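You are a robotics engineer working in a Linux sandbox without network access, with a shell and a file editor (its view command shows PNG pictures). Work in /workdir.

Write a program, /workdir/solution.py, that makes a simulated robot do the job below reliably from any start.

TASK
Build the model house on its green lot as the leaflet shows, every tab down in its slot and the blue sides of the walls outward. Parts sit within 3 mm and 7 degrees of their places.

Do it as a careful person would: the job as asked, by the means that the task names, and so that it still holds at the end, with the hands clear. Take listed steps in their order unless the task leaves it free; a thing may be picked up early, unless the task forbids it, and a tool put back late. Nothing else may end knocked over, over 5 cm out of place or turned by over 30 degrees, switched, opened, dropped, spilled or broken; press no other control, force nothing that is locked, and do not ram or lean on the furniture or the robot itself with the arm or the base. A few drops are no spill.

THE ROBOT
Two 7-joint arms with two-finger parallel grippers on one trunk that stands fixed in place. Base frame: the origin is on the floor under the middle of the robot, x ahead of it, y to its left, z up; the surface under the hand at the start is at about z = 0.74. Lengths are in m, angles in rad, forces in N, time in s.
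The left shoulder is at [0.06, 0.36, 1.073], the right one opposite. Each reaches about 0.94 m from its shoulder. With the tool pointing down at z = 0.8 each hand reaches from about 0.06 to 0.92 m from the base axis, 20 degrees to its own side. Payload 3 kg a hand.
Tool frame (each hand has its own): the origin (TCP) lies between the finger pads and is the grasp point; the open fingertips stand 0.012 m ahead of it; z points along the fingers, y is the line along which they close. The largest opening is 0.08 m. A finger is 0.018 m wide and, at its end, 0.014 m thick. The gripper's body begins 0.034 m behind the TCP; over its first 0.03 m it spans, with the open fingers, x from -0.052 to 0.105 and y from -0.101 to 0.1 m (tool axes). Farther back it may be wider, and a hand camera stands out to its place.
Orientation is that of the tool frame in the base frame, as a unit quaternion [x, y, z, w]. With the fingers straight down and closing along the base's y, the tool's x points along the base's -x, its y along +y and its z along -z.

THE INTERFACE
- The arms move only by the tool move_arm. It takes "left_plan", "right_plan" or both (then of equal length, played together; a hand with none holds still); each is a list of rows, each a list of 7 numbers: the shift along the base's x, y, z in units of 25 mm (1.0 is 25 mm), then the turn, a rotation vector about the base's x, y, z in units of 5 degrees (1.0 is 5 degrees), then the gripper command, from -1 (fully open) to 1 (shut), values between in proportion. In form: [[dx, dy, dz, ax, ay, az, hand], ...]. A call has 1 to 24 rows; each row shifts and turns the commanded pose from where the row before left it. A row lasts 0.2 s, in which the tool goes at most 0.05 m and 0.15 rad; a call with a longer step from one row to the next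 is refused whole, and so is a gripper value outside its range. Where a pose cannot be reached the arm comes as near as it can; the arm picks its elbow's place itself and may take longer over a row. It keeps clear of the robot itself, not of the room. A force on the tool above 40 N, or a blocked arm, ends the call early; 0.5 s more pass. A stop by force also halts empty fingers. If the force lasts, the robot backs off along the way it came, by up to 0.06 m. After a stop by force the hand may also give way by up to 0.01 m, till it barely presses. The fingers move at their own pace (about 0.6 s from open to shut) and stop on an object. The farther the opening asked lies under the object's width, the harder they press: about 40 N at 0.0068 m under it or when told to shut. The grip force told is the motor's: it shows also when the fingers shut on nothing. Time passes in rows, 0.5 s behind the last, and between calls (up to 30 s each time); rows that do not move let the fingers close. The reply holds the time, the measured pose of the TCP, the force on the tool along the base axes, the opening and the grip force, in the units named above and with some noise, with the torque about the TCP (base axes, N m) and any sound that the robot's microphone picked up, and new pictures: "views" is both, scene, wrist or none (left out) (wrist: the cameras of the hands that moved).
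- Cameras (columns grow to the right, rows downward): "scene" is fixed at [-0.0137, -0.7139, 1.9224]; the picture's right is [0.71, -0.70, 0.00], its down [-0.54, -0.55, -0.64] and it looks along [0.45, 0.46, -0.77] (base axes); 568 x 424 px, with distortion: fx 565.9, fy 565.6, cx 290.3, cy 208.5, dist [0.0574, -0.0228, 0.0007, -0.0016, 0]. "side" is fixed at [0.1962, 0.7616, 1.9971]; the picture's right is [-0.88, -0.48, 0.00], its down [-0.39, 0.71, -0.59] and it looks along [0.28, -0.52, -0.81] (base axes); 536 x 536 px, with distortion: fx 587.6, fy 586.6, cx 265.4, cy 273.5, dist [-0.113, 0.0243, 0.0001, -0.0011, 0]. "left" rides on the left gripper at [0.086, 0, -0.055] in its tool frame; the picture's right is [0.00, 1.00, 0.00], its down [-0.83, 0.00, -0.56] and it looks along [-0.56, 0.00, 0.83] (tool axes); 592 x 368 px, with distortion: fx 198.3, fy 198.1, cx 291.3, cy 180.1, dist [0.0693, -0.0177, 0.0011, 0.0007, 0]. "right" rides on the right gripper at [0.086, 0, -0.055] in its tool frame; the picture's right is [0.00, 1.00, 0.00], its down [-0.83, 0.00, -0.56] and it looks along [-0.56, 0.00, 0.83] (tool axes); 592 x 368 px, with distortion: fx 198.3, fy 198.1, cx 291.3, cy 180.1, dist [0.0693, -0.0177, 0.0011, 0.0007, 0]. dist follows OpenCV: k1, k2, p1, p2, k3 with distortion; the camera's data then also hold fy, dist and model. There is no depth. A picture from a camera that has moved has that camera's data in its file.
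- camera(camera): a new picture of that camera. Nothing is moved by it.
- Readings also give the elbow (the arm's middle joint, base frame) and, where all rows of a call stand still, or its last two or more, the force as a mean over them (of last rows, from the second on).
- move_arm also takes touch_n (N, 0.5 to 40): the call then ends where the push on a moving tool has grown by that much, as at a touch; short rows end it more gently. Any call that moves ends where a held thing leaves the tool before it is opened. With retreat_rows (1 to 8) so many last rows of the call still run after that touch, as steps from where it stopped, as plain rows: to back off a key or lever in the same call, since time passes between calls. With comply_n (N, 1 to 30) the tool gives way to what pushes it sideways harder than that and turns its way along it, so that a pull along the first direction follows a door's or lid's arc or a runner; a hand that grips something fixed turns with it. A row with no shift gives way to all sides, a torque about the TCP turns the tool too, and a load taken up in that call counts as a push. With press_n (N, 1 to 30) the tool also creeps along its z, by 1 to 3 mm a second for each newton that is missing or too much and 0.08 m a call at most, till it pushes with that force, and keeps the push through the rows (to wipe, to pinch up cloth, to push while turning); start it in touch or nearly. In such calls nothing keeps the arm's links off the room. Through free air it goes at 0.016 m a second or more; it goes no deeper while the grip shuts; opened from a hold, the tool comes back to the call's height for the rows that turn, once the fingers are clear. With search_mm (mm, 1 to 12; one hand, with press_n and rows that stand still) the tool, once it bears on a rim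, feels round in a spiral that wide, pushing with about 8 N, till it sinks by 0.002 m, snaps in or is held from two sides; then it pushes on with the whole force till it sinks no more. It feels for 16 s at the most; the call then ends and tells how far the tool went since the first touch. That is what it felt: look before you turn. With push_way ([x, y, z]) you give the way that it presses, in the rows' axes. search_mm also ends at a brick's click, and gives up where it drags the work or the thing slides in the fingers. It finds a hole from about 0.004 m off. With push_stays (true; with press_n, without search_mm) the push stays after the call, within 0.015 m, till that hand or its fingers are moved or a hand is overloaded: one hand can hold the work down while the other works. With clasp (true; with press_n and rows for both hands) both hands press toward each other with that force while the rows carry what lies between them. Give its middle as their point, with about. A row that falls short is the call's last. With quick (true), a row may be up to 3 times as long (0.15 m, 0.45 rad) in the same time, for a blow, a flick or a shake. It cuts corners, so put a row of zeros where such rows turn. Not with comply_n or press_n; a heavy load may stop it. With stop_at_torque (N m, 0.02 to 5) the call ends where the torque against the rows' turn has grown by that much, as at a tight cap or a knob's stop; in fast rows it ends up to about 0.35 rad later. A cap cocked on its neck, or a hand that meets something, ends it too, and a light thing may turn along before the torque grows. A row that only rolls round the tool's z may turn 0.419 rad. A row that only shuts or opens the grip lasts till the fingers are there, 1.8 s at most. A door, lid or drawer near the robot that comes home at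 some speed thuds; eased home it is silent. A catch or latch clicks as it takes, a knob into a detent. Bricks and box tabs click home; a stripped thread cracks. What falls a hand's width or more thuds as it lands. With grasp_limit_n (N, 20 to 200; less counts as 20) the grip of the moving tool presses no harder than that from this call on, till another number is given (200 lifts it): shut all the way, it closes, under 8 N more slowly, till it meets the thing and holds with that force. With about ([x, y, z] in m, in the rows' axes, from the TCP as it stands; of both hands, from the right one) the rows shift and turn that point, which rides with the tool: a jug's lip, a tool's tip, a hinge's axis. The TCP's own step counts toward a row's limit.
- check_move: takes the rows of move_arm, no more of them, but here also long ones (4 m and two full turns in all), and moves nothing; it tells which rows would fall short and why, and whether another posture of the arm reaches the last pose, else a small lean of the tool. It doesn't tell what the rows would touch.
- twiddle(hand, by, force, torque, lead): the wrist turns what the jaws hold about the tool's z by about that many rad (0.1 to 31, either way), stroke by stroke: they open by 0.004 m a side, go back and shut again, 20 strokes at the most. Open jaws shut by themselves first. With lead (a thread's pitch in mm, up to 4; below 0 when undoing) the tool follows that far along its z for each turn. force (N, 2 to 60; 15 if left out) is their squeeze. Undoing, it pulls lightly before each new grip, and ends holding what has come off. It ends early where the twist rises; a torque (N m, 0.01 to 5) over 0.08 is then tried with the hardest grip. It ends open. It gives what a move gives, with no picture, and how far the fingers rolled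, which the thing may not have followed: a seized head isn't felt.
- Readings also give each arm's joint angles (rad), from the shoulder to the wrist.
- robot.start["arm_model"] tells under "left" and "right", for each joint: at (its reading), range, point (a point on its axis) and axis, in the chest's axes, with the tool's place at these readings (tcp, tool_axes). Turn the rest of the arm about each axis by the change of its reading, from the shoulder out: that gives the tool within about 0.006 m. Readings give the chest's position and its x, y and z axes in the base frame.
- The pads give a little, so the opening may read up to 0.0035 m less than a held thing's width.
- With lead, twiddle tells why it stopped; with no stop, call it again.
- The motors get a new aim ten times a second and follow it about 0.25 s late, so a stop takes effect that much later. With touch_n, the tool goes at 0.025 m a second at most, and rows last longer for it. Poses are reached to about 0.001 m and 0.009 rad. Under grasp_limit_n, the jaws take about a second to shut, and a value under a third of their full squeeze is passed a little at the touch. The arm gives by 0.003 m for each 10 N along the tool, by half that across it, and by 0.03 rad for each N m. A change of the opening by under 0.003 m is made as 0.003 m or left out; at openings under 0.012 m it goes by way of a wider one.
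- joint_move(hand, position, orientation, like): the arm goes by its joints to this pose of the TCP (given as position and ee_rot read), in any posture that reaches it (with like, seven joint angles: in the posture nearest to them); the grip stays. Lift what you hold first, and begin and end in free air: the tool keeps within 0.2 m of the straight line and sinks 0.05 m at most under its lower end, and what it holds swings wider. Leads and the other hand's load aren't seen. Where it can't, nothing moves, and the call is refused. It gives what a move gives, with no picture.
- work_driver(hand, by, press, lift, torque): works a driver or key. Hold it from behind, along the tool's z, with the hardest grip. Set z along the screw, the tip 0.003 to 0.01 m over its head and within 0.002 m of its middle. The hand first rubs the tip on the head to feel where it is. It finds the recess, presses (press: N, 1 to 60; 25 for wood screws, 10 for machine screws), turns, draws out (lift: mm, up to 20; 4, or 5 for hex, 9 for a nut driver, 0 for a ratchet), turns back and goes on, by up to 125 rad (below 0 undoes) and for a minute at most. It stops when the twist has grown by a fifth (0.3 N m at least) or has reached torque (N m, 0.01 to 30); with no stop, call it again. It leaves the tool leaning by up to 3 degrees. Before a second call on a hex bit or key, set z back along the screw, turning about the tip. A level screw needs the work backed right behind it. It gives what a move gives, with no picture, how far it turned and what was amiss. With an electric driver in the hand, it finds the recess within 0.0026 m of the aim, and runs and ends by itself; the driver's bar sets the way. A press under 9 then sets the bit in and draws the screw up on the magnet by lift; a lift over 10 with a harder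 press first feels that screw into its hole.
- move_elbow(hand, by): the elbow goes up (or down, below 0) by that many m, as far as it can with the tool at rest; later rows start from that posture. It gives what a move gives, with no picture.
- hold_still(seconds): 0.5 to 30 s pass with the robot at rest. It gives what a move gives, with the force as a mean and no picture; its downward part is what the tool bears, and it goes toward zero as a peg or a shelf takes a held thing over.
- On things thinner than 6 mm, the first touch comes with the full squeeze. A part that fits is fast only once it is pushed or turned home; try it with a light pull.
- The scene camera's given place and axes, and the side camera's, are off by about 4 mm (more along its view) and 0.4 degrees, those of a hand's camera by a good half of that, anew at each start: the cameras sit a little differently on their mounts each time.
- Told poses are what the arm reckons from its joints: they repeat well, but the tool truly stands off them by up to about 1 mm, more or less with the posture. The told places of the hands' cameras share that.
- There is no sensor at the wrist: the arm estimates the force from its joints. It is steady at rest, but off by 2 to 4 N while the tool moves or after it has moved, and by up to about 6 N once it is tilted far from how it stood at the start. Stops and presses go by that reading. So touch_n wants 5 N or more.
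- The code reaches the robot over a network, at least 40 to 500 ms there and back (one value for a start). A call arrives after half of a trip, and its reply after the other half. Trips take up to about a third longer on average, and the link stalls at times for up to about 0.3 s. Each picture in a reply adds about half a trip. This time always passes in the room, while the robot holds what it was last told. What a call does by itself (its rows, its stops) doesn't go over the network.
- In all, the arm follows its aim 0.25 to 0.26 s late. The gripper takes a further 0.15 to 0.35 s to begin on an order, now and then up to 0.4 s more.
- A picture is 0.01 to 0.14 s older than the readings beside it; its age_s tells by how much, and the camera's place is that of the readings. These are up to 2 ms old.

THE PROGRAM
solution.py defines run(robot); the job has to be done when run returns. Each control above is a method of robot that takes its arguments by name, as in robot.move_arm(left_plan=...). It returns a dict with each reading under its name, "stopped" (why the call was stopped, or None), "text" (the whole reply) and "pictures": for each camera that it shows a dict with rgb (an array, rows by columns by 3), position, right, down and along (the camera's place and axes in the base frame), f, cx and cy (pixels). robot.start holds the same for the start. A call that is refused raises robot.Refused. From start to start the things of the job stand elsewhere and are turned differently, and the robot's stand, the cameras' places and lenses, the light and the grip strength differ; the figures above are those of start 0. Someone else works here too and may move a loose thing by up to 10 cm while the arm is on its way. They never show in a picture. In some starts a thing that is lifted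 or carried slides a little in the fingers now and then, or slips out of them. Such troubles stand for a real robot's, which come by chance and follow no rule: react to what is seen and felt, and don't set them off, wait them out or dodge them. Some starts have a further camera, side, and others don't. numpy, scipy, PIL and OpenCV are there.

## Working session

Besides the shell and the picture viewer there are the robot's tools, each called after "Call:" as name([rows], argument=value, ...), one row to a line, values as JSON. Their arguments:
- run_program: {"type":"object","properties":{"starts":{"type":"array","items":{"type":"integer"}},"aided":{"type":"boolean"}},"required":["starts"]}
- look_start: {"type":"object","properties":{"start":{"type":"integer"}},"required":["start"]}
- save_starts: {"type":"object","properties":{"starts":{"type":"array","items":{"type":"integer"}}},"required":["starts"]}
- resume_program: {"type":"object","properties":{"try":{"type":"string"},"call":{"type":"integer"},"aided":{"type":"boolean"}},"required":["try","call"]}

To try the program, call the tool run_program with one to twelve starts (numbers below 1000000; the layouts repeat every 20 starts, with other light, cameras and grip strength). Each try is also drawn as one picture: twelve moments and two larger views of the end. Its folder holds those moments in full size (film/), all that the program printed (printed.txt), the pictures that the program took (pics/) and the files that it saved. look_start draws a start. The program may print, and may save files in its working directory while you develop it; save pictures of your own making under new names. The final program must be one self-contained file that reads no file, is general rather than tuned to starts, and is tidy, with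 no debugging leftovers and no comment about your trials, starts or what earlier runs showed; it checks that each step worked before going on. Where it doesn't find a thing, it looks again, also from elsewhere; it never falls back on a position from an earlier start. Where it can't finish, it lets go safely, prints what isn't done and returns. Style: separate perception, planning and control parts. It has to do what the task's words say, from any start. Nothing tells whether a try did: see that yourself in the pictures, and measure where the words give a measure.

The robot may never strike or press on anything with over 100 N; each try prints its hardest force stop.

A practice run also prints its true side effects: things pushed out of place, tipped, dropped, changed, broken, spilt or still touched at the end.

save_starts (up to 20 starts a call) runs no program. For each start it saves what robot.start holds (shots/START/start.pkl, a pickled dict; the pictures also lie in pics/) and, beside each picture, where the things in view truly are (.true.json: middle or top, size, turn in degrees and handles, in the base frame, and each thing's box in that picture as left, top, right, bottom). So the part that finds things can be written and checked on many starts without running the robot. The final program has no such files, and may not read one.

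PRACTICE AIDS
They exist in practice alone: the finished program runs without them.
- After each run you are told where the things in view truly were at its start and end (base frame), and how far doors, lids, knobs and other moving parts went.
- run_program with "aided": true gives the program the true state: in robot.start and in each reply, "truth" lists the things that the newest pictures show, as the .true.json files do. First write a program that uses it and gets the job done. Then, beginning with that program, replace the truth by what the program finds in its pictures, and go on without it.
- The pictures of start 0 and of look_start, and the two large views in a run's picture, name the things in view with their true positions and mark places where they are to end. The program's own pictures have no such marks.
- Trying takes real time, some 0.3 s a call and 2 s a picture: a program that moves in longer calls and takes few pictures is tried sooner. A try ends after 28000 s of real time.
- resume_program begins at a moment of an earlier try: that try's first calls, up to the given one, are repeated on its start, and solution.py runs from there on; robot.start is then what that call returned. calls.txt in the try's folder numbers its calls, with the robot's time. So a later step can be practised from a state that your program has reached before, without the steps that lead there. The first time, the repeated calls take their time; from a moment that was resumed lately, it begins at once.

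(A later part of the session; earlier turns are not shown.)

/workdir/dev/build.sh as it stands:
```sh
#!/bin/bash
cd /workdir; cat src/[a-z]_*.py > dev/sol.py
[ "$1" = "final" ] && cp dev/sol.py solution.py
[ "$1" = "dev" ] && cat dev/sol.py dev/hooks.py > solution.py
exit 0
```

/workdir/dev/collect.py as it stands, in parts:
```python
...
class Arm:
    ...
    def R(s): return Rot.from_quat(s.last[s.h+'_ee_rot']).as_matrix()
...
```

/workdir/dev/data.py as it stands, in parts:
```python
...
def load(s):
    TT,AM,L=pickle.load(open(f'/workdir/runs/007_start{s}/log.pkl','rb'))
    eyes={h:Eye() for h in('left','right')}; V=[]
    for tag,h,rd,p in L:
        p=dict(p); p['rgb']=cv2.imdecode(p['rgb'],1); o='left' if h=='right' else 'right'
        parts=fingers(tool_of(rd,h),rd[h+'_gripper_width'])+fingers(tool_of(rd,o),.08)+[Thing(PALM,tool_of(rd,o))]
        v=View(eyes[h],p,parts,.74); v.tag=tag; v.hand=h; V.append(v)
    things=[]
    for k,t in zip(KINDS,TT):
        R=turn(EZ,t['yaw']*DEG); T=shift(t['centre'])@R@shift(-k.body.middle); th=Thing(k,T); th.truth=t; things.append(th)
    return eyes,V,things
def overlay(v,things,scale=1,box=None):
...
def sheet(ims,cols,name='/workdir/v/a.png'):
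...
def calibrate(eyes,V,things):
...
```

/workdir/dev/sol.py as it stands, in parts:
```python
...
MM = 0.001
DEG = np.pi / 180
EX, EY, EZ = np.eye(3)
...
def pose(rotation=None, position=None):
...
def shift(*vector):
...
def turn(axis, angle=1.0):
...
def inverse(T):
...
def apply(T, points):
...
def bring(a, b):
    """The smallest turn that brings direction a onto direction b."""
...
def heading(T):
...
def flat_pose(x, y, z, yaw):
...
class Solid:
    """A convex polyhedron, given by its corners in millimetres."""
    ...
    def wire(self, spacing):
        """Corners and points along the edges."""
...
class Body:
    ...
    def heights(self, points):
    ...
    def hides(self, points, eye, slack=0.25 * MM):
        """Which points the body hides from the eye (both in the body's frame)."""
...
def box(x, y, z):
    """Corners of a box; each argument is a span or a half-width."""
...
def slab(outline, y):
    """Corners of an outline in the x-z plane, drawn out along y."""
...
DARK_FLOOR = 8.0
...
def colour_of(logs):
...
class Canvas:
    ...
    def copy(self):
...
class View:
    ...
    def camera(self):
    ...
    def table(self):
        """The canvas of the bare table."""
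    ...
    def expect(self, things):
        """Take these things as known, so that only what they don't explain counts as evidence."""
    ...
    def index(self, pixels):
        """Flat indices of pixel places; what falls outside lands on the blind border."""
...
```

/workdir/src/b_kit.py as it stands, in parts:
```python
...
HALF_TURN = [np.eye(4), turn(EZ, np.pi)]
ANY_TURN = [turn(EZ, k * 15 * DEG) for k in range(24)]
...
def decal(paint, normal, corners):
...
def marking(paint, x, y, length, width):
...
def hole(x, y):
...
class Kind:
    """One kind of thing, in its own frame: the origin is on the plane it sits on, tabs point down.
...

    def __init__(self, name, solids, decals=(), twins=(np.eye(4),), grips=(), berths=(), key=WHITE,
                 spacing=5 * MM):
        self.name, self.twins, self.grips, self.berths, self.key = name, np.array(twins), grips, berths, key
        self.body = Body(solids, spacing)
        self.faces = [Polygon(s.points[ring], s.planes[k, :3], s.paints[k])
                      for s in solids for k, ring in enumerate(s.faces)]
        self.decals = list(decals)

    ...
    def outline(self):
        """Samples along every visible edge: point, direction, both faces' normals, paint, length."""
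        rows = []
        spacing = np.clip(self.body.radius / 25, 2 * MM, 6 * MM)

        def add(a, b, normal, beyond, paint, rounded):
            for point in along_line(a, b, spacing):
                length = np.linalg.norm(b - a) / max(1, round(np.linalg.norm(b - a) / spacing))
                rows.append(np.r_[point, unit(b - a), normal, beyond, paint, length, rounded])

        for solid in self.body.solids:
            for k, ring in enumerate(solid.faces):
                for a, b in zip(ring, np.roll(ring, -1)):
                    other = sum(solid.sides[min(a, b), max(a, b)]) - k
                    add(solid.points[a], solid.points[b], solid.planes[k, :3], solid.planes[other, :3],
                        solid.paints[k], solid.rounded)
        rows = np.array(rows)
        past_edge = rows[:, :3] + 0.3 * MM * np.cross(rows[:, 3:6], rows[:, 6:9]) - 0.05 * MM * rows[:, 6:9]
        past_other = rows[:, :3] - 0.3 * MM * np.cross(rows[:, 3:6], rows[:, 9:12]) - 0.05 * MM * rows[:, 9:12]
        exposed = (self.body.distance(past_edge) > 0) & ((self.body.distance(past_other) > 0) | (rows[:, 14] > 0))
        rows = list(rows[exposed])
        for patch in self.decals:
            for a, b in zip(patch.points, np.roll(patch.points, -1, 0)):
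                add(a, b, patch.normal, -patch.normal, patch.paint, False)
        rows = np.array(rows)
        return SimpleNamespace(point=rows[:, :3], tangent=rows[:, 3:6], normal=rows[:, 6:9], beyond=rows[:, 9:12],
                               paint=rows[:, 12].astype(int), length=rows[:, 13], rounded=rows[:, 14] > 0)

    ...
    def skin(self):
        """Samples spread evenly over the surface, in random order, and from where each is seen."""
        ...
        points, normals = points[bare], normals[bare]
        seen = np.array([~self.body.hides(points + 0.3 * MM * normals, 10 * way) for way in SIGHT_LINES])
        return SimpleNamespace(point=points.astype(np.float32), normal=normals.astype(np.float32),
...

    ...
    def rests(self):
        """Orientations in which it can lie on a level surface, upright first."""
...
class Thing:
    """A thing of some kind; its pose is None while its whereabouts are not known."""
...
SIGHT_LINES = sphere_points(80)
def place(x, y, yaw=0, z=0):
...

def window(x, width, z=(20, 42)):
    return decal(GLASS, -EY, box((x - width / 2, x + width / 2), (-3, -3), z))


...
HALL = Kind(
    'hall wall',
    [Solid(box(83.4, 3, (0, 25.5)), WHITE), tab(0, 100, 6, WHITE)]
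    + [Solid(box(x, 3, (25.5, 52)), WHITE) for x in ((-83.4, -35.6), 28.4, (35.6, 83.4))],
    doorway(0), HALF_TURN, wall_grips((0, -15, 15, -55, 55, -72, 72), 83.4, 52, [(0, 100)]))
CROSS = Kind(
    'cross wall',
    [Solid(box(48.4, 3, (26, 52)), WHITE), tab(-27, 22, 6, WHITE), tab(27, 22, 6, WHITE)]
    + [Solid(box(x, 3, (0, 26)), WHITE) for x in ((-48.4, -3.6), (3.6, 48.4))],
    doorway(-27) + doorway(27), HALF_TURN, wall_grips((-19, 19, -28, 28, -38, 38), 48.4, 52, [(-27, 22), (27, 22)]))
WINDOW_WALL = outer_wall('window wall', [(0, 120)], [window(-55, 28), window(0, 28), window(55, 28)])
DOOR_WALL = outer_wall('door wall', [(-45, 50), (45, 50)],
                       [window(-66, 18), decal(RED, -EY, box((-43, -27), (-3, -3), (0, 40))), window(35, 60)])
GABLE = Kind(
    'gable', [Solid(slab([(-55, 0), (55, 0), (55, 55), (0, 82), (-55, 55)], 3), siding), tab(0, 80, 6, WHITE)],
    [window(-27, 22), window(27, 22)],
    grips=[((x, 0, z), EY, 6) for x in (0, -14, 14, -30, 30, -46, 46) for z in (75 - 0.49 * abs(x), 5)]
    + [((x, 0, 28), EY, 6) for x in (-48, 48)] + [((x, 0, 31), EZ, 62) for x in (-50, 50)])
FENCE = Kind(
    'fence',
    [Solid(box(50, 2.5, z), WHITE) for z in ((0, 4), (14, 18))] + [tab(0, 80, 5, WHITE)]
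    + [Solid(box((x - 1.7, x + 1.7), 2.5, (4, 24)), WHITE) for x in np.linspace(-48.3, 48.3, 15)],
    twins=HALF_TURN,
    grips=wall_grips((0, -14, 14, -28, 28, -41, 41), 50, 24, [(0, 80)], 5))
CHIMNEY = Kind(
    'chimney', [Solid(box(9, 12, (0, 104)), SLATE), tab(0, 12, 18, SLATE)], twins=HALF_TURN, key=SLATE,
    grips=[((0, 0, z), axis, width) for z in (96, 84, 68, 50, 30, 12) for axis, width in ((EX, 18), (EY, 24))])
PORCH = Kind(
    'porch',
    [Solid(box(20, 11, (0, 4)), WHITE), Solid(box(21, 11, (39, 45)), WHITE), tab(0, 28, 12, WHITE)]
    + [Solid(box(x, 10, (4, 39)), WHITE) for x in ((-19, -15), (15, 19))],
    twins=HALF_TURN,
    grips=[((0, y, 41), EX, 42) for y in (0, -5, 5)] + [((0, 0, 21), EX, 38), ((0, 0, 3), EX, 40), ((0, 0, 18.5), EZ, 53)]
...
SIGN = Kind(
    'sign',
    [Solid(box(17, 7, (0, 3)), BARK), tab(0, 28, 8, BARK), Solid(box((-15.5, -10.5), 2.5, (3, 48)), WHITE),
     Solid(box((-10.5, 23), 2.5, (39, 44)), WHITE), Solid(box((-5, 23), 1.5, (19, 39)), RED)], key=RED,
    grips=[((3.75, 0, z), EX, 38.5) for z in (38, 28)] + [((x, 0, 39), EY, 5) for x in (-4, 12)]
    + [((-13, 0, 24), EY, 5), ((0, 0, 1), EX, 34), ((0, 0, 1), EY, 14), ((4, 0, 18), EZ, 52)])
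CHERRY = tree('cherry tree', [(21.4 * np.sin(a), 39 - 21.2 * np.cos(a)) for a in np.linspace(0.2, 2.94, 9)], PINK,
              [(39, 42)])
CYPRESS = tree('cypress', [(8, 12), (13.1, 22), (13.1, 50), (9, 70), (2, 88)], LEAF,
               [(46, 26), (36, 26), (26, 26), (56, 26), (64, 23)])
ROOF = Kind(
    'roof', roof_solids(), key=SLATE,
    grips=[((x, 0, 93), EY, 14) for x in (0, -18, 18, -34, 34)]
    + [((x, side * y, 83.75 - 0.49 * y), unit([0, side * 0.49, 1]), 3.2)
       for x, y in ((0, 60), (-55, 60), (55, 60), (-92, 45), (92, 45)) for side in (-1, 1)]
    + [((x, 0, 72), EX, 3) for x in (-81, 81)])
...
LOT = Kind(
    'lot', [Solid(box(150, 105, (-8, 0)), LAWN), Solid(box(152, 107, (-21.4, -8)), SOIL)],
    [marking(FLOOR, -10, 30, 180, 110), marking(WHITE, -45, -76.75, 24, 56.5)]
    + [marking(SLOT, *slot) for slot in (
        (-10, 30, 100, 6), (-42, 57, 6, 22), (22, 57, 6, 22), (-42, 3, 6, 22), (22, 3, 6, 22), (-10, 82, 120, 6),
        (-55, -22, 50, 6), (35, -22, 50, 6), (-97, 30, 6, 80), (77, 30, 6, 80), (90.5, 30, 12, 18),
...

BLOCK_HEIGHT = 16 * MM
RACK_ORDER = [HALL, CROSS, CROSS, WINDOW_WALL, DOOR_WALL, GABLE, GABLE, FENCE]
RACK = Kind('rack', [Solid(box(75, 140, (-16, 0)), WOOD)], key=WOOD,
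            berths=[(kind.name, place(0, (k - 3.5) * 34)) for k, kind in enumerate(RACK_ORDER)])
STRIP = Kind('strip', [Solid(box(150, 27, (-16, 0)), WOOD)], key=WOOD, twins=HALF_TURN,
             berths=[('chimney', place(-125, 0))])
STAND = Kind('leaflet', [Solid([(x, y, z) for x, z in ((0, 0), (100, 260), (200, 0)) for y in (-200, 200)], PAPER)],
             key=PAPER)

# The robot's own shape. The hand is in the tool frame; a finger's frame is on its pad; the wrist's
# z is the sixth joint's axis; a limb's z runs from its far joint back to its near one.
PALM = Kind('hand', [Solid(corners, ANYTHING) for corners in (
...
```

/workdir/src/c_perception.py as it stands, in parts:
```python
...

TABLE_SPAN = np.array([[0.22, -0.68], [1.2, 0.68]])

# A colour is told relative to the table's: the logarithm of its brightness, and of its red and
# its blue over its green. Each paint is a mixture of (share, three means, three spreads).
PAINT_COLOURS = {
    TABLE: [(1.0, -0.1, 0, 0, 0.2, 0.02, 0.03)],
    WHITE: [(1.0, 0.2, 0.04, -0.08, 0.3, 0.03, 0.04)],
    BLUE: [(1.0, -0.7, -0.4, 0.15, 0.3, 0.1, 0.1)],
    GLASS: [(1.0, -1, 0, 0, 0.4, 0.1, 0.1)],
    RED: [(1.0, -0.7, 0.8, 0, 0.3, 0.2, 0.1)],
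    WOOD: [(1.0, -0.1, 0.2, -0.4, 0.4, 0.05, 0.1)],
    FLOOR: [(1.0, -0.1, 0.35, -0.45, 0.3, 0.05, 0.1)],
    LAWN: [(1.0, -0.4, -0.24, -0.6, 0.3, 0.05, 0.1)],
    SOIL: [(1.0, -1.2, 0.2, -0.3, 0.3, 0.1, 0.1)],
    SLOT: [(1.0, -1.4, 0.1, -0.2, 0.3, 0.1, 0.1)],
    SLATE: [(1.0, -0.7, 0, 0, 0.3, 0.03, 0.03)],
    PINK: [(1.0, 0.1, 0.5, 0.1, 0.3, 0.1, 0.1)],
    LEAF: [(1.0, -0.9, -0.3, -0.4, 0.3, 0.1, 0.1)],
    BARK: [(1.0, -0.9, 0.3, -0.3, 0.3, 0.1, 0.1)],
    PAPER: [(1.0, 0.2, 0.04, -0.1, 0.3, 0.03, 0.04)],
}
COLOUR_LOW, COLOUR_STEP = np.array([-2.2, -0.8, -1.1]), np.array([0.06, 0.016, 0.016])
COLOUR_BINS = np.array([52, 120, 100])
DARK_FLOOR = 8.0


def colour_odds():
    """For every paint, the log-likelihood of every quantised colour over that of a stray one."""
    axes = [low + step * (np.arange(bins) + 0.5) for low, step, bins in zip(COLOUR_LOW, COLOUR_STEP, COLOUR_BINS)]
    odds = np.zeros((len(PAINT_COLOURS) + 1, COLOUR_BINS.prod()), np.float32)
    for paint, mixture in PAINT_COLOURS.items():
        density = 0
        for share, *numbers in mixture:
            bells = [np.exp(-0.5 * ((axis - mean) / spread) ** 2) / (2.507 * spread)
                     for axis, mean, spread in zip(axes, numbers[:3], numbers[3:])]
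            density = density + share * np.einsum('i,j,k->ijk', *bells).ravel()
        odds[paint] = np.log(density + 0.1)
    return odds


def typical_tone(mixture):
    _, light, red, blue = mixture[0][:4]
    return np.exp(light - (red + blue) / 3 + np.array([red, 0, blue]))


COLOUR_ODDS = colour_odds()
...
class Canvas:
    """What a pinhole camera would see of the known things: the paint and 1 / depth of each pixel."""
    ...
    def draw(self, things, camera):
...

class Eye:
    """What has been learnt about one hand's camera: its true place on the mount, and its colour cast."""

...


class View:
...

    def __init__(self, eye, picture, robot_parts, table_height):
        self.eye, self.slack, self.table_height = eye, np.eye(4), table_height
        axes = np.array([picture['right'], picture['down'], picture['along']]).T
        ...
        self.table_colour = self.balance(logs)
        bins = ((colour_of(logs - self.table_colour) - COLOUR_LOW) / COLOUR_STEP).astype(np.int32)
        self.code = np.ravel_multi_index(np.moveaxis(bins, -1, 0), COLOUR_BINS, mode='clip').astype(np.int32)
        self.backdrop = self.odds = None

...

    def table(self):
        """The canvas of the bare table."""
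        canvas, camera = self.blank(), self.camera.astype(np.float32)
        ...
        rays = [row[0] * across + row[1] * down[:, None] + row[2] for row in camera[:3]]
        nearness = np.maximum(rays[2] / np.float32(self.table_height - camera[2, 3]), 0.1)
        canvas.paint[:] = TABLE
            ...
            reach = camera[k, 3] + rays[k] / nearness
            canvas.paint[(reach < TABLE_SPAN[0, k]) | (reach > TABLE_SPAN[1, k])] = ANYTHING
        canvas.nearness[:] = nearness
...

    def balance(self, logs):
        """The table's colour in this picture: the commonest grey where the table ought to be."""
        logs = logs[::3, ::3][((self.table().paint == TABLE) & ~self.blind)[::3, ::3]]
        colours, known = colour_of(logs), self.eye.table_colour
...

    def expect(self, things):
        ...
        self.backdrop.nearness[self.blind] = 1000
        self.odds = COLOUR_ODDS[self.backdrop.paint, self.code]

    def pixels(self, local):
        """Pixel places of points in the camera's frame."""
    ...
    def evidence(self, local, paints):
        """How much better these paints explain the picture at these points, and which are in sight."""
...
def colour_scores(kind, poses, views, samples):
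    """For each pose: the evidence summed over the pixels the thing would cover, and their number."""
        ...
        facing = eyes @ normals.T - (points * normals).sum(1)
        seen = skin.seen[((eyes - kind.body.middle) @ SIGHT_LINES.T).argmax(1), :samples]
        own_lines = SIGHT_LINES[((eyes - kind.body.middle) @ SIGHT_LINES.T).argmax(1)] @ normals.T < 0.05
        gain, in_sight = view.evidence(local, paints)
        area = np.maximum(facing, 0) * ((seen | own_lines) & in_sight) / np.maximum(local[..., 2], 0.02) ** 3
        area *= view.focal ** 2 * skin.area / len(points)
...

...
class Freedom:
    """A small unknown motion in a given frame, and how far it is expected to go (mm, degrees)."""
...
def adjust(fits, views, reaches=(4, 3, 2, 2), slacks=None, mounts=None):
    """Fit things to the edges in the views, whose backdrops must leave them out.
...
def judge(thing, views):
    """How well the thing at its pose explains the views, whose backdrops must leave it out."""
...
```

View /workdir/v/a.png

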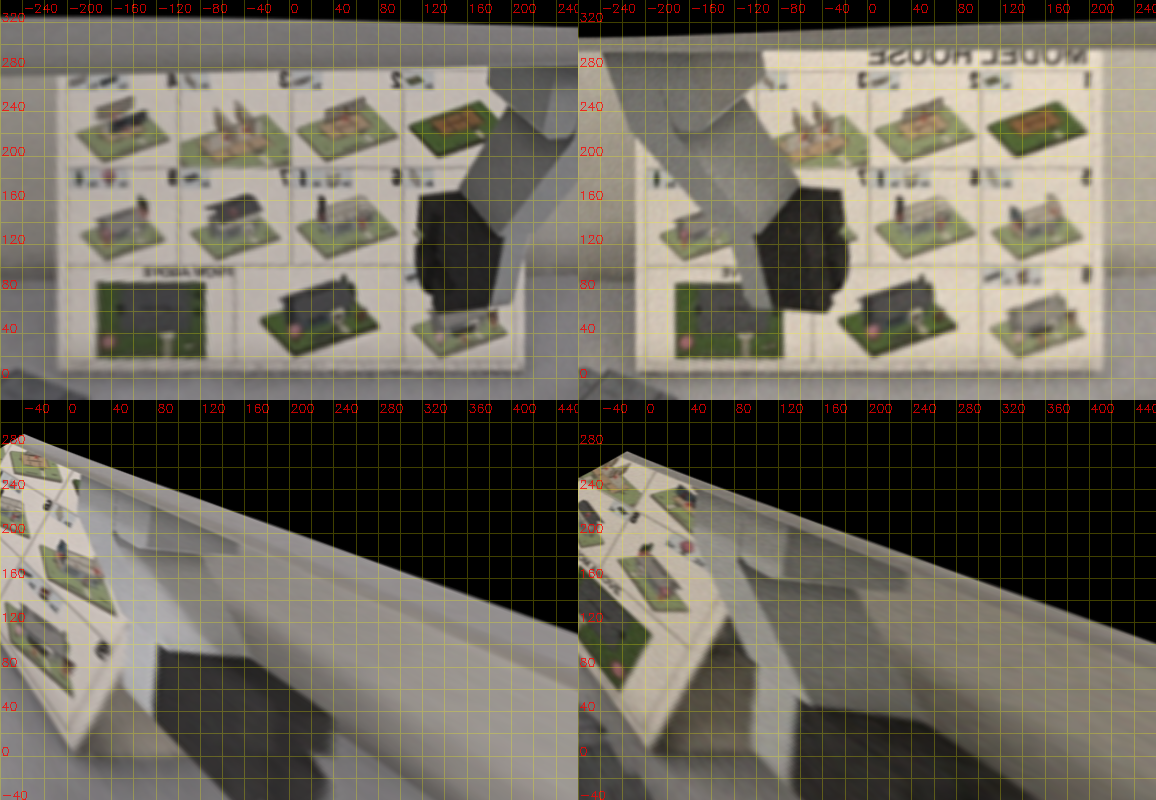

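```bash
cd /workdir && python - <<'E'
s=open('/workdir/src/b_kit.py').read()
s=s.replace("def window(x, width, z=(20, 42)):","def window(x, width, z=(22, 44)):")
s=s.replace("[window(-55, 28), window(0, 28), window(55, 28)]","[window(-55, 24), window(0, 24), window(55, 24)]")
s=s.replace("[window(-66, 18), decal(RED, -EY, box((-43, -27), (-3, -3), (0, 40))), window(35, 60)]","[window(-68, 14), window(36, 56, (17, 44)),\n                        decal(RED, -EY, box((-43, -27), (-3, -3), (0, 39)))]")
s=s.replace("[window(-27, 22), window(27, 22)]","[window(-32, 18), window(32, 18)]")
s=s.replace("""        for patch in self.decals:
            for a, b in zip(patch.points, np.roll(patch.points, -1, 0)):
                add(a, b, patch.normal, -patch.normal, patch.paint, False)""","""        for patch in self.decals:
            for a, b in zip(patch.points, np.roll(patch.points, -1, 0)):
                if patch.paint != GLASS:
                    add(a, b, patch.normal, -patch.normal, patch.paint, False)""")
i=s.index("BLOCK_HEIGHT = "); j=s.index("# The robot's own shape")
s=s[:i]+'''RACK_ORDER = [HALL, CROSS, CROSS, WINDOW_WALL, DOOR_WALL, GABLE, GABLE, FENCE]
RACK = Kind('rack', [Solid(box(89, 138, (-16, 0)), WOOD)], key=WOOD,
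            berths=[(kind.name, place(0, (k - 3.5) * 34)) for k, kind in enumerate(RACK_ORDER)])
STRIP = Kind('strip', [Solid(box(150, 30, (-16, 0)), WOOD)],
             [marking(SLOT, -72, 0, 12, 28), marking(SLOT, 134, 11, 8, 28), hole(-16, 0), hole(32, 0), hole(86, 0)],
             key=WOOD, berths=[('chimney', place(-125, 0)), ('porch', place(-72, 0, 90))]
             + [(name, place(x, 0)) for name in ('cherry tree', 'cypress') for x in (-16, 32, 86)])
STAND = Kind('leaflet', [Solid(slab([(2, 0), (2, 4), (152, 263), (300, 0)], 210), PAPER)], key=PAPER, spacing=15 * MM)

'''+s[j:]
open('/workdir/src/b_kit.py','w').write(s)
E
dev/build.sh; cd dev; cat > t3.py <<'E'
from data import *
S={p:[] for p in range(1,16)}; rng=np.random.default_rng(0); VIG=[]
for s in range(12):
    eyes,V,things=load(s); calibrate(eyes,V,things)
    rack=Thing(RACK,flat_pose(*((things[1].pose[:3,3]+things[8].pose[:3,3])/2)[:2],.7563,heading(things[1].pose)))
    strip=Thing(STRIP,flat_pose(*things[9].pose[:2,3],.7563,heading(things[9].pose))@shift(.125,0,0))
    for t in things[11:13]:
        t.pose=shift(t.truth['centre'])@turn(EZ,t.truth['yaw']*DEG)@turn(EY,np.pi/2)@shift(-t.kind.body.middle)
    ok=[t for t in things if t.truth['tilt']<5 or t.kind is CYPRESS]
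    for v in V:
        v.expect(ok+[rack,strip]); P=v.backdrop.paint.copy(); P[v.blind]=0
        col=colour_of(np.log(v.rgb.astype(np.float32)+DARK_FLOOR)-v.table_colour)
        X=v.table(); yy,xx=np.mgrid[:368,:592]; wx=v.camera[0,3]+(v.camera[0,0]*(xx-v.centre[0])/v.focal+v.camera[0,1]*(yy-v.centre[1])/v.focal+v.camera[0,2])/X.nearness;wy=v.camera[1,3]+(v.camera[1,0]*(xx-v.centre[0])/v.focal+v.camera[1,1]*(yy-v.centre[1])/v.focal+v.camera[1,2])/X.nearness
        P[(P==TABLE)&((wx>.84)|(abs(wy)>.58))]=0
        for p in S:
            m=cv2.erode((P==p).astype(np.uint8),np.ones((3,3),np.uint8))>0
            if p==WHITE: m&=(v.backdrop.nearness>0)
            c=col[m]
            if len(c): S[p].append(c[rng.choice(len(c),min(300,1+len(c)//10))])
            if p==TABLE and len(c): k=rng.choice(len(c),300); VIG.append(np.c_[(np.hypot(xx-296,yy-184)[m]/296)[k],c[k,0]])
pickle.dump({p:np.vstack(c) for p,c in S.items() if c},open('cols.pkl','wb'))
VIG=np.vstack(VIG); print([round(float(np.median(VIG[(VIG[:,0]*10).astype(int)==k,1])),2) for k in range(11)])
E
python t3.py; cat > t4.py <<'E'
import pickle,numpy as np,cv2
S=pickle.load(open('cols.pkl','rb')); N='ANYTHING TABLE WHITE BLUE GLASS RED WOOD FLOOR LAWN SOIL SLOT SLATE PINK LEAF BARK PAPER'.split(); ims=[]
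for p,c in S.items():
    print(N[p],len(c),np.percentile(c,[5,50,95],axis=0).T.round(2).tolist())
    h=np.histogram2d(c[:,2],c[:,1],[120,120],[[-.8,.4],[-.5,.7]])[0]; h2=np.histogram2d(c[:,0],c[:,2],[120,120],[[-2.2,.8],[-.8,.4]])[0]
    im=np.hstack([np.sqrt(x/x.max()) for x in(h,h2)])[::-1]; im=(im*255).astype(np.uint8).copy(); im[:,120]=128; im[:,0]=255; im[0]=255; cv2.putText(im,N[p],(3,12),0,.4,255); ims.append(im)
while len(ims)%4: ims.append(ims[0]*0)
cv2.imwrite('../v/a.png',np.vstack([np.hstack(ims[i:i+4]) for i in range(0,len(ims),4)]))
E
python t4.py
```

```text
[-0.16, -0.14, -0.1, -0.07, -0.04, -0.02, -0.01, 0.0, 0.01, 0.01, 0.02]
TABLE 108000 [[-0.39, -0.03, 0.12], [-0.01, 0.0, 0.02], [-0.02, -0.0, 0.01]]
WHITE 69244 [[-0.67, -0.04, 0.39], [0.01, 0.03, 0.06], [-0.12, -0.07, -0.04]]
BLUE 17498 [[-1.25, -0.84, -0.5], [-0.24, -0.18, -0.05], [-0.02, 0.06, 0.11]]
GLASS 3695 [[-1.67, -1.22, -0.63], [-0.05, 0.05, 0.13], [-0.22, -0.09, 0.04]]
RED 2142 [[-1.48, -0.61, -0.16], [0.3, 0.55, 0.97], [-0.3, -0.06, -0.02]]
WOOD 96081 [[-0.96, -0.19, 0.12], [0.12, 0.16, 0.19], [-0.36, -0.29, -0.22]]
FLOOR 69261 [[-0.5, -0.25, 0.05], [0.21, 0.28, 0.31], [-0.43, -0.38, -0.26]]
LAWN 86205 [[-0.68, -0.42, -0.24], [-0.27, -0.25, -0.22], [-0.6, -0.56, -0.51]]
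SOIL 16631 [[-1.69, -1.35, -0.85], [0.05, 0.19, 0.29], [-0.32, -0.16, -0.04]]
SLOT 14150 [[-2.16, -1.35, -0.57], [-0.28, 0.13, 0.26], [-0.69, -0.34, -0.07]]
SLATE 83978 [[-1.26, -0.61, -0.35], [-0.04, -0.01, 0.09], [-0.16, 0.02, 0.04]]
PINK 16591 [[-0.49, -0.11, 0.13], [0.34, 0.39, 0.41], [0.07, 0.11, 0.13]]
LEAF 29874 [[-1.3, -0.72, -0.04], [-0.31, -0.1, 0.01], [-0.48, -0.22, 0.01]]
BARK 6177 [[-1.29, -0.63, 0.04], [-0.01, 0.1, 0.24], [-0.25, -0.06, 0.01]]
```

View /workdir/v/a.png

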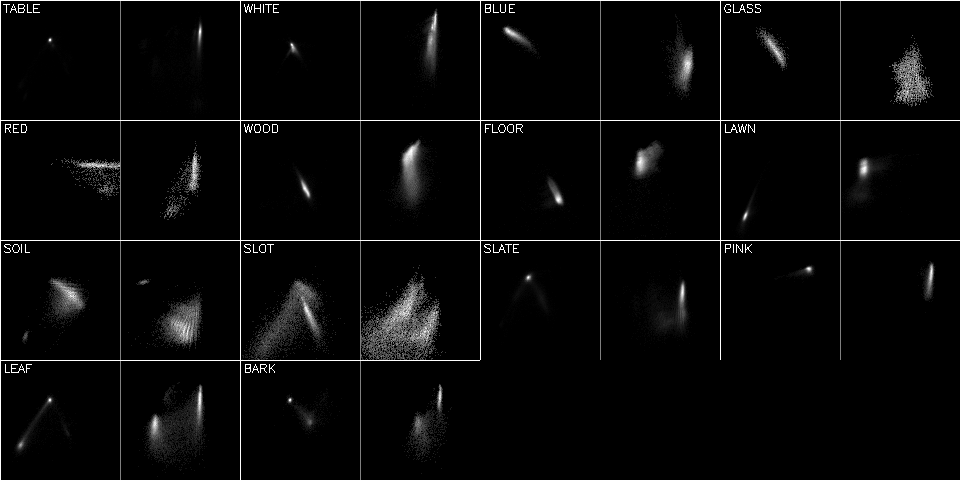

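```bash
cd /workdir && python - <<'E'
import re
s=open('/workdir/src/b_kit.py').read()
s=s.replace("berths=(), key=WHITE,\n                 spacing=5 * MM):","berths=(), spacing=5 * MM):")
s=s.replace("self.name, self.twins, self.grips, self.berths, self.key = name, np.array(twins), grips, berths, key","self.name, self.twins, self.grips, self.berths = name, np.array(twins), grips, berths")
s=re.sub(r",\s*key=\w+(?=[,)])","",s)
s=s.replace("""RACK = Kind('rack', [Solid(box(89, 138, (-16, 0)), WOOD)],
            berths=[(kind.name, place(0, (k - 3.5) * 34)) for k, kind in enumerate(RACK_ORDER)])""","""RACK_SLOTS = [place(0, (k - 3.5) * 34) for k in range(len(RACK_ORDER))]
RACK = Kind('rack', [Solid(box(89, 138, (-16, 0)), WOOD)], twins=HALF_TURN,
            berths=[(kind.name, slot) for kind in dict.fromkeys(RACK_ORDER) for slot in RACK_SLOTS])""")
open('/workdir/src/b_kit.py','w').write(s)
s=open('/workdir/src/c_perception.py').read()
i=s.index("TABLE_SPAN = "); j=s.index("def typical_tone")
s=s[:i]+'''# A colour is told relative to the table's: the logarithm of its brightness, and of its red and
# its blue over its green. Each paint is a mixture of (share, three means, three spreads).
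PAINT_COLOURS = {
    TABLE: [(0.7, 0.0, 0.0, 0.0, 0.12, 0.012, 0.015), (0.3, -0.25, 0.005, -0.005, 0.22, 0.02, 0.025)],
    WHITE: [(0.5, 0.25, 0.03, -0.065, 0.18, 0.015, 0.02), (0.5, -0.25, 0.035, -0.075, 0.32, 0.025, 0.035)],
    BLUE: [(0.7, -0.7, -0.21, 0.07, 0.3, 0.045, 0.035), (0.3, -0.95, -0.1, 0.02, 0.35, 0.07, 0.06)],
    GLASS: [(1.0, -1.1, 0.03, -0.07, 0.4, 0.07, 0.09)],
    RED: [(0.7, -0.55, 0.65, -0.06, 0.35, 0.22, 0.05), (0.3, -0.7, 0.35, -0.12, 0.5, 0.17, 0.08)],
    WOOD: [(0.6, -0.05, 0.16, -0.29, 0.18, 0.025, 0.045), (0.4, -0.6, 0.17, -0.31, 0.35, 0.035, 0.055)],
    FLOOR: [(1.0, -0.3, 0.28, -0.37, 0.28, 0.04, 0.055)],
    LAWN: [(0.8, -0.42, -0.25, -0.56, 0.16, 0.025, 0.04), (0.2, -0.8, -0.22, -0.53, 0.3, 0.05, 0.08)],
    SOIL: [(1.0, -1.35, 0.2, -0.16, 0.25, 0.07, 0.09)],
    SLOT: [(1.0, -1.35, 0.05, -0.34, 0.5, 0.2, 0.2)],
    SLATE: [(0.7, -0.6, -0.01, 0.025, 0.18, 0.015, 0.018), (0.3, -1.1, 0.02, -0.03, 0.28, 0.05, 0.08)],
    PINK: [(1.0, -0.15, 0.39, 0.11, 0.24, 0.035, 0.03)],
    LEAF: [(1.0, -0.9, -0.27, -0.43, 0.25, 0.05, 0.07)],
    BARK: [(1.0, -0.9, 0.2, -0.21, 0.3, 0.06, 0.07)],
    PAPER: [(0.7, 0.25, 0.04, -0.09, 0.2, 0.025, 0.04), (0.3, -0.3, 0.0, -0.15, 0.45, 0.12, 0.2)],
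}
DARK_FLOOR = 8.0
# Colours are quantised on a scale that is finest near grey.
COLOUR_SCALE = np.array([2.0, 0.08, 0.08], np.float32)
COLOUR_LOW = np.array([-0.95, -2.8, -3.1], np.float32)
COLOUR_STEP = np.array([0.03, 0.1, 0.1], np.float32)
COLOUR_BINS = (46, 62, 55)


def colour_odds():
    """For every paint, the log-likelihood of every quantised colour."""
    axes = [scale * np.sinh(low + step * (np.arange(bins) + 0.5))
            for scale, low, step, bins in zip(COLOUR_SCALE, COLOUR_LOW, COLOUR_STEP, COLOUR_BINS)]
    odds = np.zeros((len(PAINT_COLOURS) + 1, np.prod(COLOUR_BINS)), np.float32)
    for paint, mixture in PAINT_COLOURS.items():
        density = 0
        for share, *numbers in mixture:
            bells = [np.exp(-0.5 * ((axis - mean) / spread) ** 2) / (2.507 * spread)
                     for axis, mean, spread in zip(axes, numbers[:3], numbers[3:])]
            density = density + share * np.einsum('i,j,k->ijk', *bells).ravel()
        odds[paint] = np.log(density + 0.3)
    odds[ANYTHING] = odds[1:].max(0)
    return odds


'''+s[j:]
s=s.replace("def __init__(self, eye, picture, robot_parts, table_height):\n        self.eye, self.slack, self.table_height = eye, np.eye(4), table_height","def __init__(self, eye, picture, robot_parts, table):\n        self.eye, self.slack, self.table = eye, np.eye(4), table")
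s=s.replace("def table(self):\n        \"\"\"The canvas of the bare table.\"\"\"","def bare_table(self):")
s=s.replace("self.table()","self.bare_table()").replace("self.table_height - camera","self.table.height - camera")
s=s.replace("(reach < TABLE_SPAN[0, k]) | (reach > TABLE_SPAN[1, k])","(reach < self.table.low[k]) | (reach > self.table.high[k])")
s=s.replace("""        bins = ((colour_of(logs - self.table_colour) - COLOUR_LOW) / COLOUR_STEP).astype(np.int32)
        self.code = np.ravel_multi_index(np.moveaxis(bins, -1, 0), COLOUR_BINS, mode='clip').astype(np.int32)""","""        colours = colour_of(logs - self.table_colour.astype(np.float32))
        bins = ((np.arcsinh(colours / COLOUR_SCALE) - COLOUR_LOW) / COLOUR_STEP).astype(np.int32)
        self.code = np.ravel_multi_index(np.moveaxis(bins, -1, 0), COLOUR_BINS, mode='clip').astype(np.int32)""")
s=s.replace("self.odds = COLOUR_ODDS[self.backdrop.paint, self.code]","self.odds = COLOUR_ODDS[np.where(self.backdrop.paint == PAPER, ANYTHING, self.backdrop.paint), self.code]")
s=s.replace("""        seen = skin.seen[((eyes - kind.body.middle) @ SIGHT_LINES.T).argmax(1), :samples]
        own_lines = SIGHT_LINES[((eyes - kind.body.middle) @ SIGHT_LINES.T).argmax(1)] @ normals.T < 0.05
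""","""        seen = skin.seen[((eyes - kind.body.middle) @ SIGHT_LINES.T).argmax(1), :samples]
""").replace("((seen | own_lines) & in_sight)","(seen & in_sight)")
s=s.replace("class Eye:",'''class Table:
    """The table top: its height and the corners of the part known to be there."""

    def __init__(self):
        self.height, self.low, self.high = 0.74, np.array([0.25, -0.55]), np.array([1.1, 0.55])

    def grid(self, low, high, cell):
        xs, ys = [np.arange(low[k], high[k], cell) for k in (0, 1)]
        return np.stack(np.meshgrid(xs, ys, [self.height], indexing='ij'), -1)[:, :, 0].astype(np.float32)

    def find_sides(self, views):
        """Its side edges are the sharpest steps in brightness that run along x."""
        grid = self.grid((0.45, -0.95), (1.05, 0.95), 5 * MM)
        steps = []
        for view in views:
            local = apply(inverse(view.camera), grid)
            index = view.index(view.pixels(local))
            light = np.where(view.blind.take(index) | (local[..., 2] < 0.05), np.nan, view.rgb[..., 1].take(index))
            steps.append(np.abs(np.log((light[:, 2:] + DARK_FLOOR) / (light[:, :-2] + DARK_FLOOR))))
        steps, ys = np.ma.median(np.ma.masked_invalid(np.vstack(steps)), 0).filled(0), grid[0, 1:-1, 1]
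        for corner, side in ((self.low, -1), (self.high, 1)):
            outer = np.where(side * ys > 0.5, steps, 0)
            corner[1] = side * np.abs(ys[outer > 0.6 * outer.max()]).min(initial=0.9)


class Eye:''')
s+='''

class Relief:
    """The height of the known things over the table, seen from straight above."""
    CELL, ABOVE = 3 * MM, 60.0

    def __init__(self, things, table):
        self.table, self.corner = table, np.array([0.1, 1.0])
        camera = shift(self.corner, table.height + self.ABOVE) @ turn(EX, np.pi)
        canvas = Canvas((self.ABOVE / self.CELL, np.zeros(2)), np.zeros((670, 400), np.uint8),
                        np.full((670, 400), 1 / self.ABOVE))
        self.heights = camera[2, 3] - 1 / canvas.draw(things, camera).nearness

    def at(self, points):
        cells = ((points[..., :2] - self.corner) * (1, -1) / self.CELL + 0.5).astype(int)
        return self.heights[np.clip(cells[..., 1], 0, 669), np.clip(cells[..., 0], 0, 399)]

    def rest(self, kind, poses):
        """The poses lowered or raised until they touch."""
        points = kind.body.wire[::len(kind.body.wire) // 100 + 1] @ poses[:, :3, :3].transpose(0, 2, 1)
        points += poses[:, None, :3, 3]
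        poses = poses.copy()
        poses[:, 2, 3] += (self.at(points) - points[..., 2]).max(1)
        return poses


def lowest(kind, poses):
    return (poses[..., 2, :3] @ kind.body.corners.T).min(-1) + poses[..., 2, 3]


def unexplained_spots(kind, views, table, count, near=None):
    """The places (x, y) that show most of this kind's colours where no known thing accounts for them."""
    cell = 6 * MM
    low, high = table.low, table.high
    if near is not None:
        low, high = np.maximum(low, near[0][:2] - near[1]), np.minimum(high, near[0][:2] + near[1])
    if (high - low < 2 * cell).any():
        return []
    grid = table.grid(low, high, cell)
    paints = np.flatnonzero(np.bincount(kind.skin.paint) > 0.15 * len(kind.skin.paint))
    strength = np.zeros(grid.shape[:2], np.float32)
    for height in (6, 20, 35, 55, 75, 100):
        total, seen = 0, 1
        for view in views:
            local = apply(inverse(view.camera).astype(np.float32), grid + np.float32(height * MM) * EZ)
            gains, in_sight = zip(*[view.evidence(local, paint) for paint in paints])
            total, seen = total + np.max(gains, 0), seen + in_sight[0]
        strength = np.maximum(strength, total / seen - 0.5)
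    strength = cv2.GaussianBlur(strength.astype(np.float32), (0, 0), 0.35 * kind.body.radius / cell)
    spots = []
    while len(spots) < count and strength.max() > 0.02:
        spots.append(grid[np.unravel_index(strength.argmax(), strength.shape)][:2].astype(float))
        strength[np.linalg.norm(grid[..., :2] - spots[-1], axis=2) < 0.9 * kind.body.radius] = 0
    return spots


def scatter(poses, middle, shifts, turns, rng):
    """The poses with random shifts and random turns about the given middle, of these spreads."""
    turned = poses.copy()
    turned[:, :3, :3] = Rotation.from_rotvec(rng.normal(size=(len(poses), 3)) * turns).as_matrix() @ poses[:, :3, :3]
    turned[:, :3, 3] += (poses[:, :3, :3] - turned[:, :3, :3]) @ middle + rng.normal(size=(len(poses), 3)) * shifts
    return turned


def distinct(kind, poses, scores, count, apart):
    """The best poses that do not just repeat one another."""
    probes = np.c_[kind.body.middle + np.vstack([np.eye(3), -np.eye(3)]) * 0.7 * kind.body.radius, np.ones(6)].T
    if len(kind.twins) > 2:
        probes = probes[:, [2, 5]]
    order = np.argsort(-scores)[:50 * count]
    marks = (poses[order] @ probes)[:, :3]
    alive, chosen = np.ones(len(order), bool), []
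    while alive.any() and len(chosen) < count:
        chosen.append(order[alive.argmax()])
        for twin in kind.twins[:2]:
            alive &= np.linalg.norm(marks - (poses[chosen[-1]] @ twin @ probes)[:3], axis=1).max(1) > apart
    return poses[chosen]


def climb(kind, poses, views, table, level, rng):
    """Improve guesses by colour alone, trying ever smaller random changes on ever fewer of them."""
    radius, middle = kind.body.radius, kind.body.middle
    poses = distinct(kind, poses, colour_scores(kind, poses, views, 100)[0], 24, 0.5 * radius)
    for size, count, samples in ((0.2, 24, 100), (0.15, 16, 150), (0.1, 12, 200), (0.08, 8, 300), (0.05, 6, 400),
                                 (0.035, 5, 500), (0.025, 4, 600), (0.015, 4, 800)):
        poses, brood = poses[:count], 600 // count // (1 + samples // 400)
        tilting = (np.arange(brood * len(poses)) % 2)[:, None] * (not level)
        spread = np.where(np.arange(brood * len(poses)) % brood, size, 0)[:, None] * np.where(EZ, tilting, 1)
        turns = 1.3 * spread[:, :1] * np.where(EZ, 1, tilting)
        tries = scatter(np.repeat(poses, brood, 0), middle, spread * radius, turns, rng)
        if not level:
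            tries[:, 2, 3] += np.maximum(0, np.minimum(table.height, np.repeat(lowest(kind, poses), brood))
                                         - lowest(kind, tries))
        scores = colour_scores(kind, tries, views, samples)[0].reshape(len(poses), brood)
        best = scores.argmax(1) + brood * np.arange(len(poses))
        poses = distinct(kind, tries[best], scores.max(1), count, 0.15 * radius)
    return poses


def level_freedom(thing, reach=5):
    return Freedom(shift(thing.middle), (reach, reach, 0.7), (0.15, 0.15, reach))


def loose_freedom(thing):
    return Freedom(shift(thing.middle), 4, 8)


def resting_pose(thing, table):
    """The nearby pose in which the thing would rest on the bare table, or None."""
    down = -thing.pose[2, :3]
    downs = np.vstack([thing.kind.twins[:, :3, :3] @ -rest[2, :3] for rest in thing.kind.rests])
    nearest = downs[(downs @ down).argmax()]
    rested = shift(thing.middle) @ bring(thing.pose[:3, :3] @ nearest, -EZ) @ shift(-thing.middle) @ thing.pose
    rested[2, 3] += table.height - lowest(thing.kind, rested)
    close = nearest @ down > np.cos(14 * DEG) and abs(apply(rested, thing.kind.body.middle)[2] - thing.middle[2]) < 6 * MM
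    return rested if close else None


def polish(kind, guess, views, table, level=False):
    """Fit a guess to the edges; returns the thing so posed and how well it fits."""
    thing = Thing(kind, guess)
    adjust({thing: level_freedom(thing) if level else loose_freedom(thing)}, views)
    fit = judge(thing, views)
    rested = Thing(kind, None if level else resting_pose(thing, table))
    if rested.pose is not None:
        adjust({rested: level_freedom(rested)}, views, (3, 2, 2))
        rested_fit = judge(rested, views)
        rested_fit.score += 0.08 * abs(rested_fit.score)
        if rested_fit.score > fit.score:
            return rested, rested_fit
    return thing, fit


def search(kind, views, known, table, near=None, level=False):
    """The best pose of a thing of this kind in the views, on the whole table or `near` (point, radius).

    Returns the thing and its fit, or None. A `level` thing stands upright on the table.
    """
    rng = np.random.default_rng(len(views))
    for view in views:
        view.expect(known)
    radius, middle = kind.body.radius, kind.body.middle
    guesses, relief = [], Relief([] if level else known, table)
    turns = np.array([spin @ rest for rest in kind.rests[:1 if level else None] for spin in ANY_TURN])
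    for spot in unexplained_spots(kind, views, table, 3, near):
        poses = np.repeat(turns, 600 // len(turns), 0)
        if not level:
            poses = np.vstack([poses, scatter(poses[::2], middle, 0, 0.6, rng)])
        poses[:, :3, 3] = np.r_[spot, 0] - poses[:, :3, :3] @ middle
        guesses.append(relief.rest(kind, scatter(poses, middle, 0.2 * radius * (1 - EZ), 0.1 * EZ, rng)))
    found = []
    if guesses:
        found += [polish(kind, guess, views, table, level) for guess in climb(kind, np.vstack(guesses), views, table, level, rng)]
    berths = np.array([host.pose @ at @ flip for host in known for name, at in host.kind.berths
                       if name == kind.name for flip in HALF_TURN])
    if len(berths):
        for guess in distinct(kind, berths, colour_scores(kind, berths, views, None)[0], 2, 5 * MM):
            found.append(polish(kind, guess, views, table, True))
            found[-1][1].score *= 1.08
    if not found:
        return None
    best = max(found, key=lambda pair: pair[1].score)[0]
    if len(kind.twins) == 1:
        for axis in np.eye(3)[2 if level else 0:]:
            flipped = best.pose @ shift(middle) @ turn(axis, np.pi) @ shift(-middle)
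            found.append(polish(kind, flipped, views, table, level))
    return max(found, key=lambda pair: pair[1].score)
'''
open('/workdir/src/c_perception.py','w').write(s)
s=open('/workdir/src/b_kit.py').read()
s=s.replace("seen = np.array([~self.body.hides(points + 0.3 * MM * normals, 10 * way) for way in SIGHT_LINES])","seen = np.array([(normals @ way < 0.05) | ~self.body.hides(points + 0.3 * MM * normals, 10 * way)\n                         for way in SIGHT_LINES])")
open('/workdir/src/b_kit.py','w').write(s)
s=open('/workdir/dev/data.py').read()
s=s.replace("V=[]\n","V=[]; table=Table()\n").replace("parts,.74)","parts,table)").replace("    things=[]\n","    table.find_sides(V[:8]); things=[]\n")
open('/workdir/dev/data.py','w').write(s)
E
dev/build.sh; cd dev; cat > t5.py <<'E'
from data import *
def err(th,tr):
    t=tr.truth; R=th.pose[:3,:3]; tilt=np.degrees(np.arccos(R[2,2])); dy=(heading(th.pose)/DEG-t['yaw']+180)%360-180
    if len(th.kind.twins)==2: dy=(dy+90)%180-90
    if len(th.kind.twins)>2: dy=0
    return np.linalg.norm(th.middle-t['centre'])*1e3,dy,tilt-t['tilt']
if __name__=='__main__':
  for s in map(int,sys.argv[1:]):
    eyes,V,things=load(s); table=V[0].table; S=V[:8]; known=[]; out=[]; t0=time.time()
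    for kind in (LOT,STAND,RACK,STRIP,CHIMNEY,ROOF,CHERRY,CYPRESS,CYPRESS,SIGN,PORCH):
        r=search(kind,S,known,table,level=kind in(LOT,STAND,RACK,STRIP))
        if r is None: out.append(kind.name+' NONE'); continue
        th,f=r; known.append(th)
        if kind is LOT:
            e0=err(th,things[0]); things[0].pose=th.pose; calibrate(eyes,V,things); th.pose=things[0].pose
        if kind is RACK:
            c=(things[1].middle+things[8].middle)/2; e=(np.linalg.norm((th.middle-c)[:2])*1e3,(heading(th.pose)/DEG-things[1].truth['yaw']+90)%180-90,0); known+=things[1:9]
        elif kind is STRIP: e=(np.linalg.norm((apply(th.pose,np.array([-.125,0,0]))-things[9].middle)[:2])*1e3,0,0)
        elif kind is STAND: e=(th.pose[0,3]*100,heading(th.pose)/DEG,0)
        else: e=min(err(th,t) for t in things if t.kind is kind)
        out.append('%s %.0f/%.0f/%.0f (%.1f %.2f)'%(kind.name[:4],*e,f.colour,f.edges))
    print(s,table.low[1].round(2),table.high[1].round(2),' '.join(out),round(time.time()-t0))
    sheet([overlay(V[i],known) for i in (0,1,2,6)],2)
E
python t5.py 0 1 2 3
```

```text
0 -0.6 0.9 lot 1/-0/0 (2.6 0.82) leaf 86/1/0 (0.7 0.80) rack 1/0/0 (1.1 0.75) stri 1/0/0 (2.7 0.86) chim 141/19/101 (2.8 0.34) roof 1/0/0 (2.1 0.75) cher 1/0/0 (2.7 0.69) cypr 2/0/0 (2.5 0.81) cypr 1/0/0 (2.5 0.84) sign 1126/-42/124 (1.7 0.07) porc 1063/60/68 (2.9 0.07) 12
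1 -0.65 0.86 lot 2/0/0 (2.6 0.64) leaf 90/1/0 (0.6 0.80) rack 0/0/0 (0.8 0.71) stri 1/0/0 (2.7 0.87) chim 2/1/0 (1.1 0.86) roof 2/0/0 (2.7 0.75) cher 1/0/0 (2.7 0.74) cypr 3/0/0 (2.4 0.74) cypr 1/0/0 (2.5 0.86) sign 1140/160/99 (1.5 0.15) porc 1183/90/62 (3.0 0.12) 11
2 -0.55 0.75 lot 1/0/0 (2.6 0.72) leaf 90/-3/0 (0.5 0.63) rack 1/-0/0 (0.8 0.74) stri 1/0/0 (2.7 0.86) chim 1/-0/0 (1.3 0.87) roof 1/-0/0 (2.5 0.71) cher 1/0/0 (2.8 0.75) cypr 2/0/1 (2.5 0.71) cypr 1/0/1 (2.3 0.80) sign 1/0/0 (2.1 0.77) porc 1/0/0 (2.2 0.76) 11
3 -0.6 0.69 lot 1/-0/0 (2.6 0.74) leaf 120/178/0 (0.6 0.95) rack 2/0/0 (0.9 0.73) stri 0/0/0 (2.6 0.85) chim 1/0/0 (1.4 0.84) roof 1/-0/0 (2.6 0.78) cher 1/0/0 (2.6 0.71) cypr 1/0/0 (2.5 0.80) cypr 2/0/0 (2.5 0.83) sign 2/-1/0 (1.9 0.70) porc 0/-0/0 (2.1 0.67) 12
```

```bash
cd /workdir/dev; cat > t2.py <<'E'
from data import *
for s in range(12):
    eyes,V,things=load(s); self=V[0].table; views=V[:8]
    grid = self.grid((0.45, -0.95), (1.05, 0.95), 5 * MM); steps=[]; odds=[]
    for view in views:
        local = apply(inverse(view.camera), grid); index = view.index(view.pixels(local)); bad=view.blind.take(index) | (local[..., 2] < 0.05)
        light = np.where(bad, np.nan, view.rgb[..., 1].take(index)); odds.append(np.where(bad,np.nan,COLOUR_ODDS[TABLE].take(view.code.take(index))))
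        steps.append(np.abs(np.log((light[:, 2:] + DARK_FLOOR) / (light[:, :-2] + DARK_FLOOR))))
    steps, ys = np.ma.median(np.ma.masked_invalid(np.vstack(steps)), 0).filled(0), grid[0, 1:-1, 1]; o=np.nanmedian(np.vstack(odds),0)[1:-1]
    out=[]
    for side in(-1,1):
        k=np.flatnonzero(side*ys>.45)[::side]; f=k[(o[k]<2).argmax()]; g=k[(steps[k]>.08).argmax()]
        out.append('%.3f %.3f (step %.2f inner %.2f; odds in %.1f out %.1f)'%(ys[f],ys[g],steps[f-2:f+3].max(),steps[k[0]:f-3*side:side].max(initial=0),o[k[0]:f-3*side:side].min(initial=9),o[f+3*side]))
    print(s,*out)
E
python t2.py 2>/dev/null
```

```text
0 -0.605 -0.595 (step 0.17 inner 0.02; odds in 6.5 out 1.5) 0.700 0.695 (step 0.62 inner 0.02; odds in 6.6 out -1.1)
1 -0.670 -0.645 (step 0.02 inner 0.15; odds in 4.5 out 1.9) 0.655 0.645 (step 0.58 inner 0.01; odds in 7.2 out -1.1)
2 -0.555 -0.545 (step 0.26 inner 0.01; odds in 6.7 out 1.6) 0.755 0.745 (step 0.63 inner 0.02; odds in 6.4 out -1.2)
3 -0.610 -0.600 (step 0.20 inner 0.02; odds in 6.4 out 1.1) 0.700 0.690 (step 0.59 inner 0.02; odds in 6.6 out -1.2)
4 -0.455 -0.595 (step 0.01 inner 0.00; odds in 9.0 out 7.1) 0.700 0.690 (step 0.63 inner 0.01; odds in 7.4 out -1.1)
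5 -0.605 -0.595 (step 0.22 inner 0.02; odds in 6.5 out 1.8) 0.705 0.700 (step 0.69 inner 0.02; odds in 6.8 out -1.1)
6 -0.455 -0.745 (step 0.02 inner 0.00; odds in 9.0 out 5.1) 0.555 0.545 (step 0.40 inner 0.01; odds in 7.4 out -0.7)
7 -0.555 -0.545 (step 0.19 inner 0.02; odds in 6.4 out 1.6) 0.755 0.750 (step 0.62 inner 0.05; odds in 4.6 out -1.2)
8 -0.700 -0.690 (step 0.17 inner 0.01; odds in 6.5 out 1.8) 0.600 0.590 (step 0.49 inner 0.01; odds in 7.4 out -1.1)
9 -0.700 -0.690 (step 0.20 inner 0.03; odds in 2.9 out 1.2) 0.605 0.595 (step 0.58 inner 0.02; odds in 7.2 out -1.0)
10 -0.650 -0.640 (step 0.17 inner 0.02; odds in 6.3 out 1.9) 0.650 0.640 (step 0.59 inner 0.01; odds in 7.2 out -1.2)
11 -0.605 -0.595 (step 0.21 inner 0.02; odds in 6.5 out 2.0) 0.700 0.690 (step 0.71 inner 0.01; odds in 7.1 out -1.1)
```

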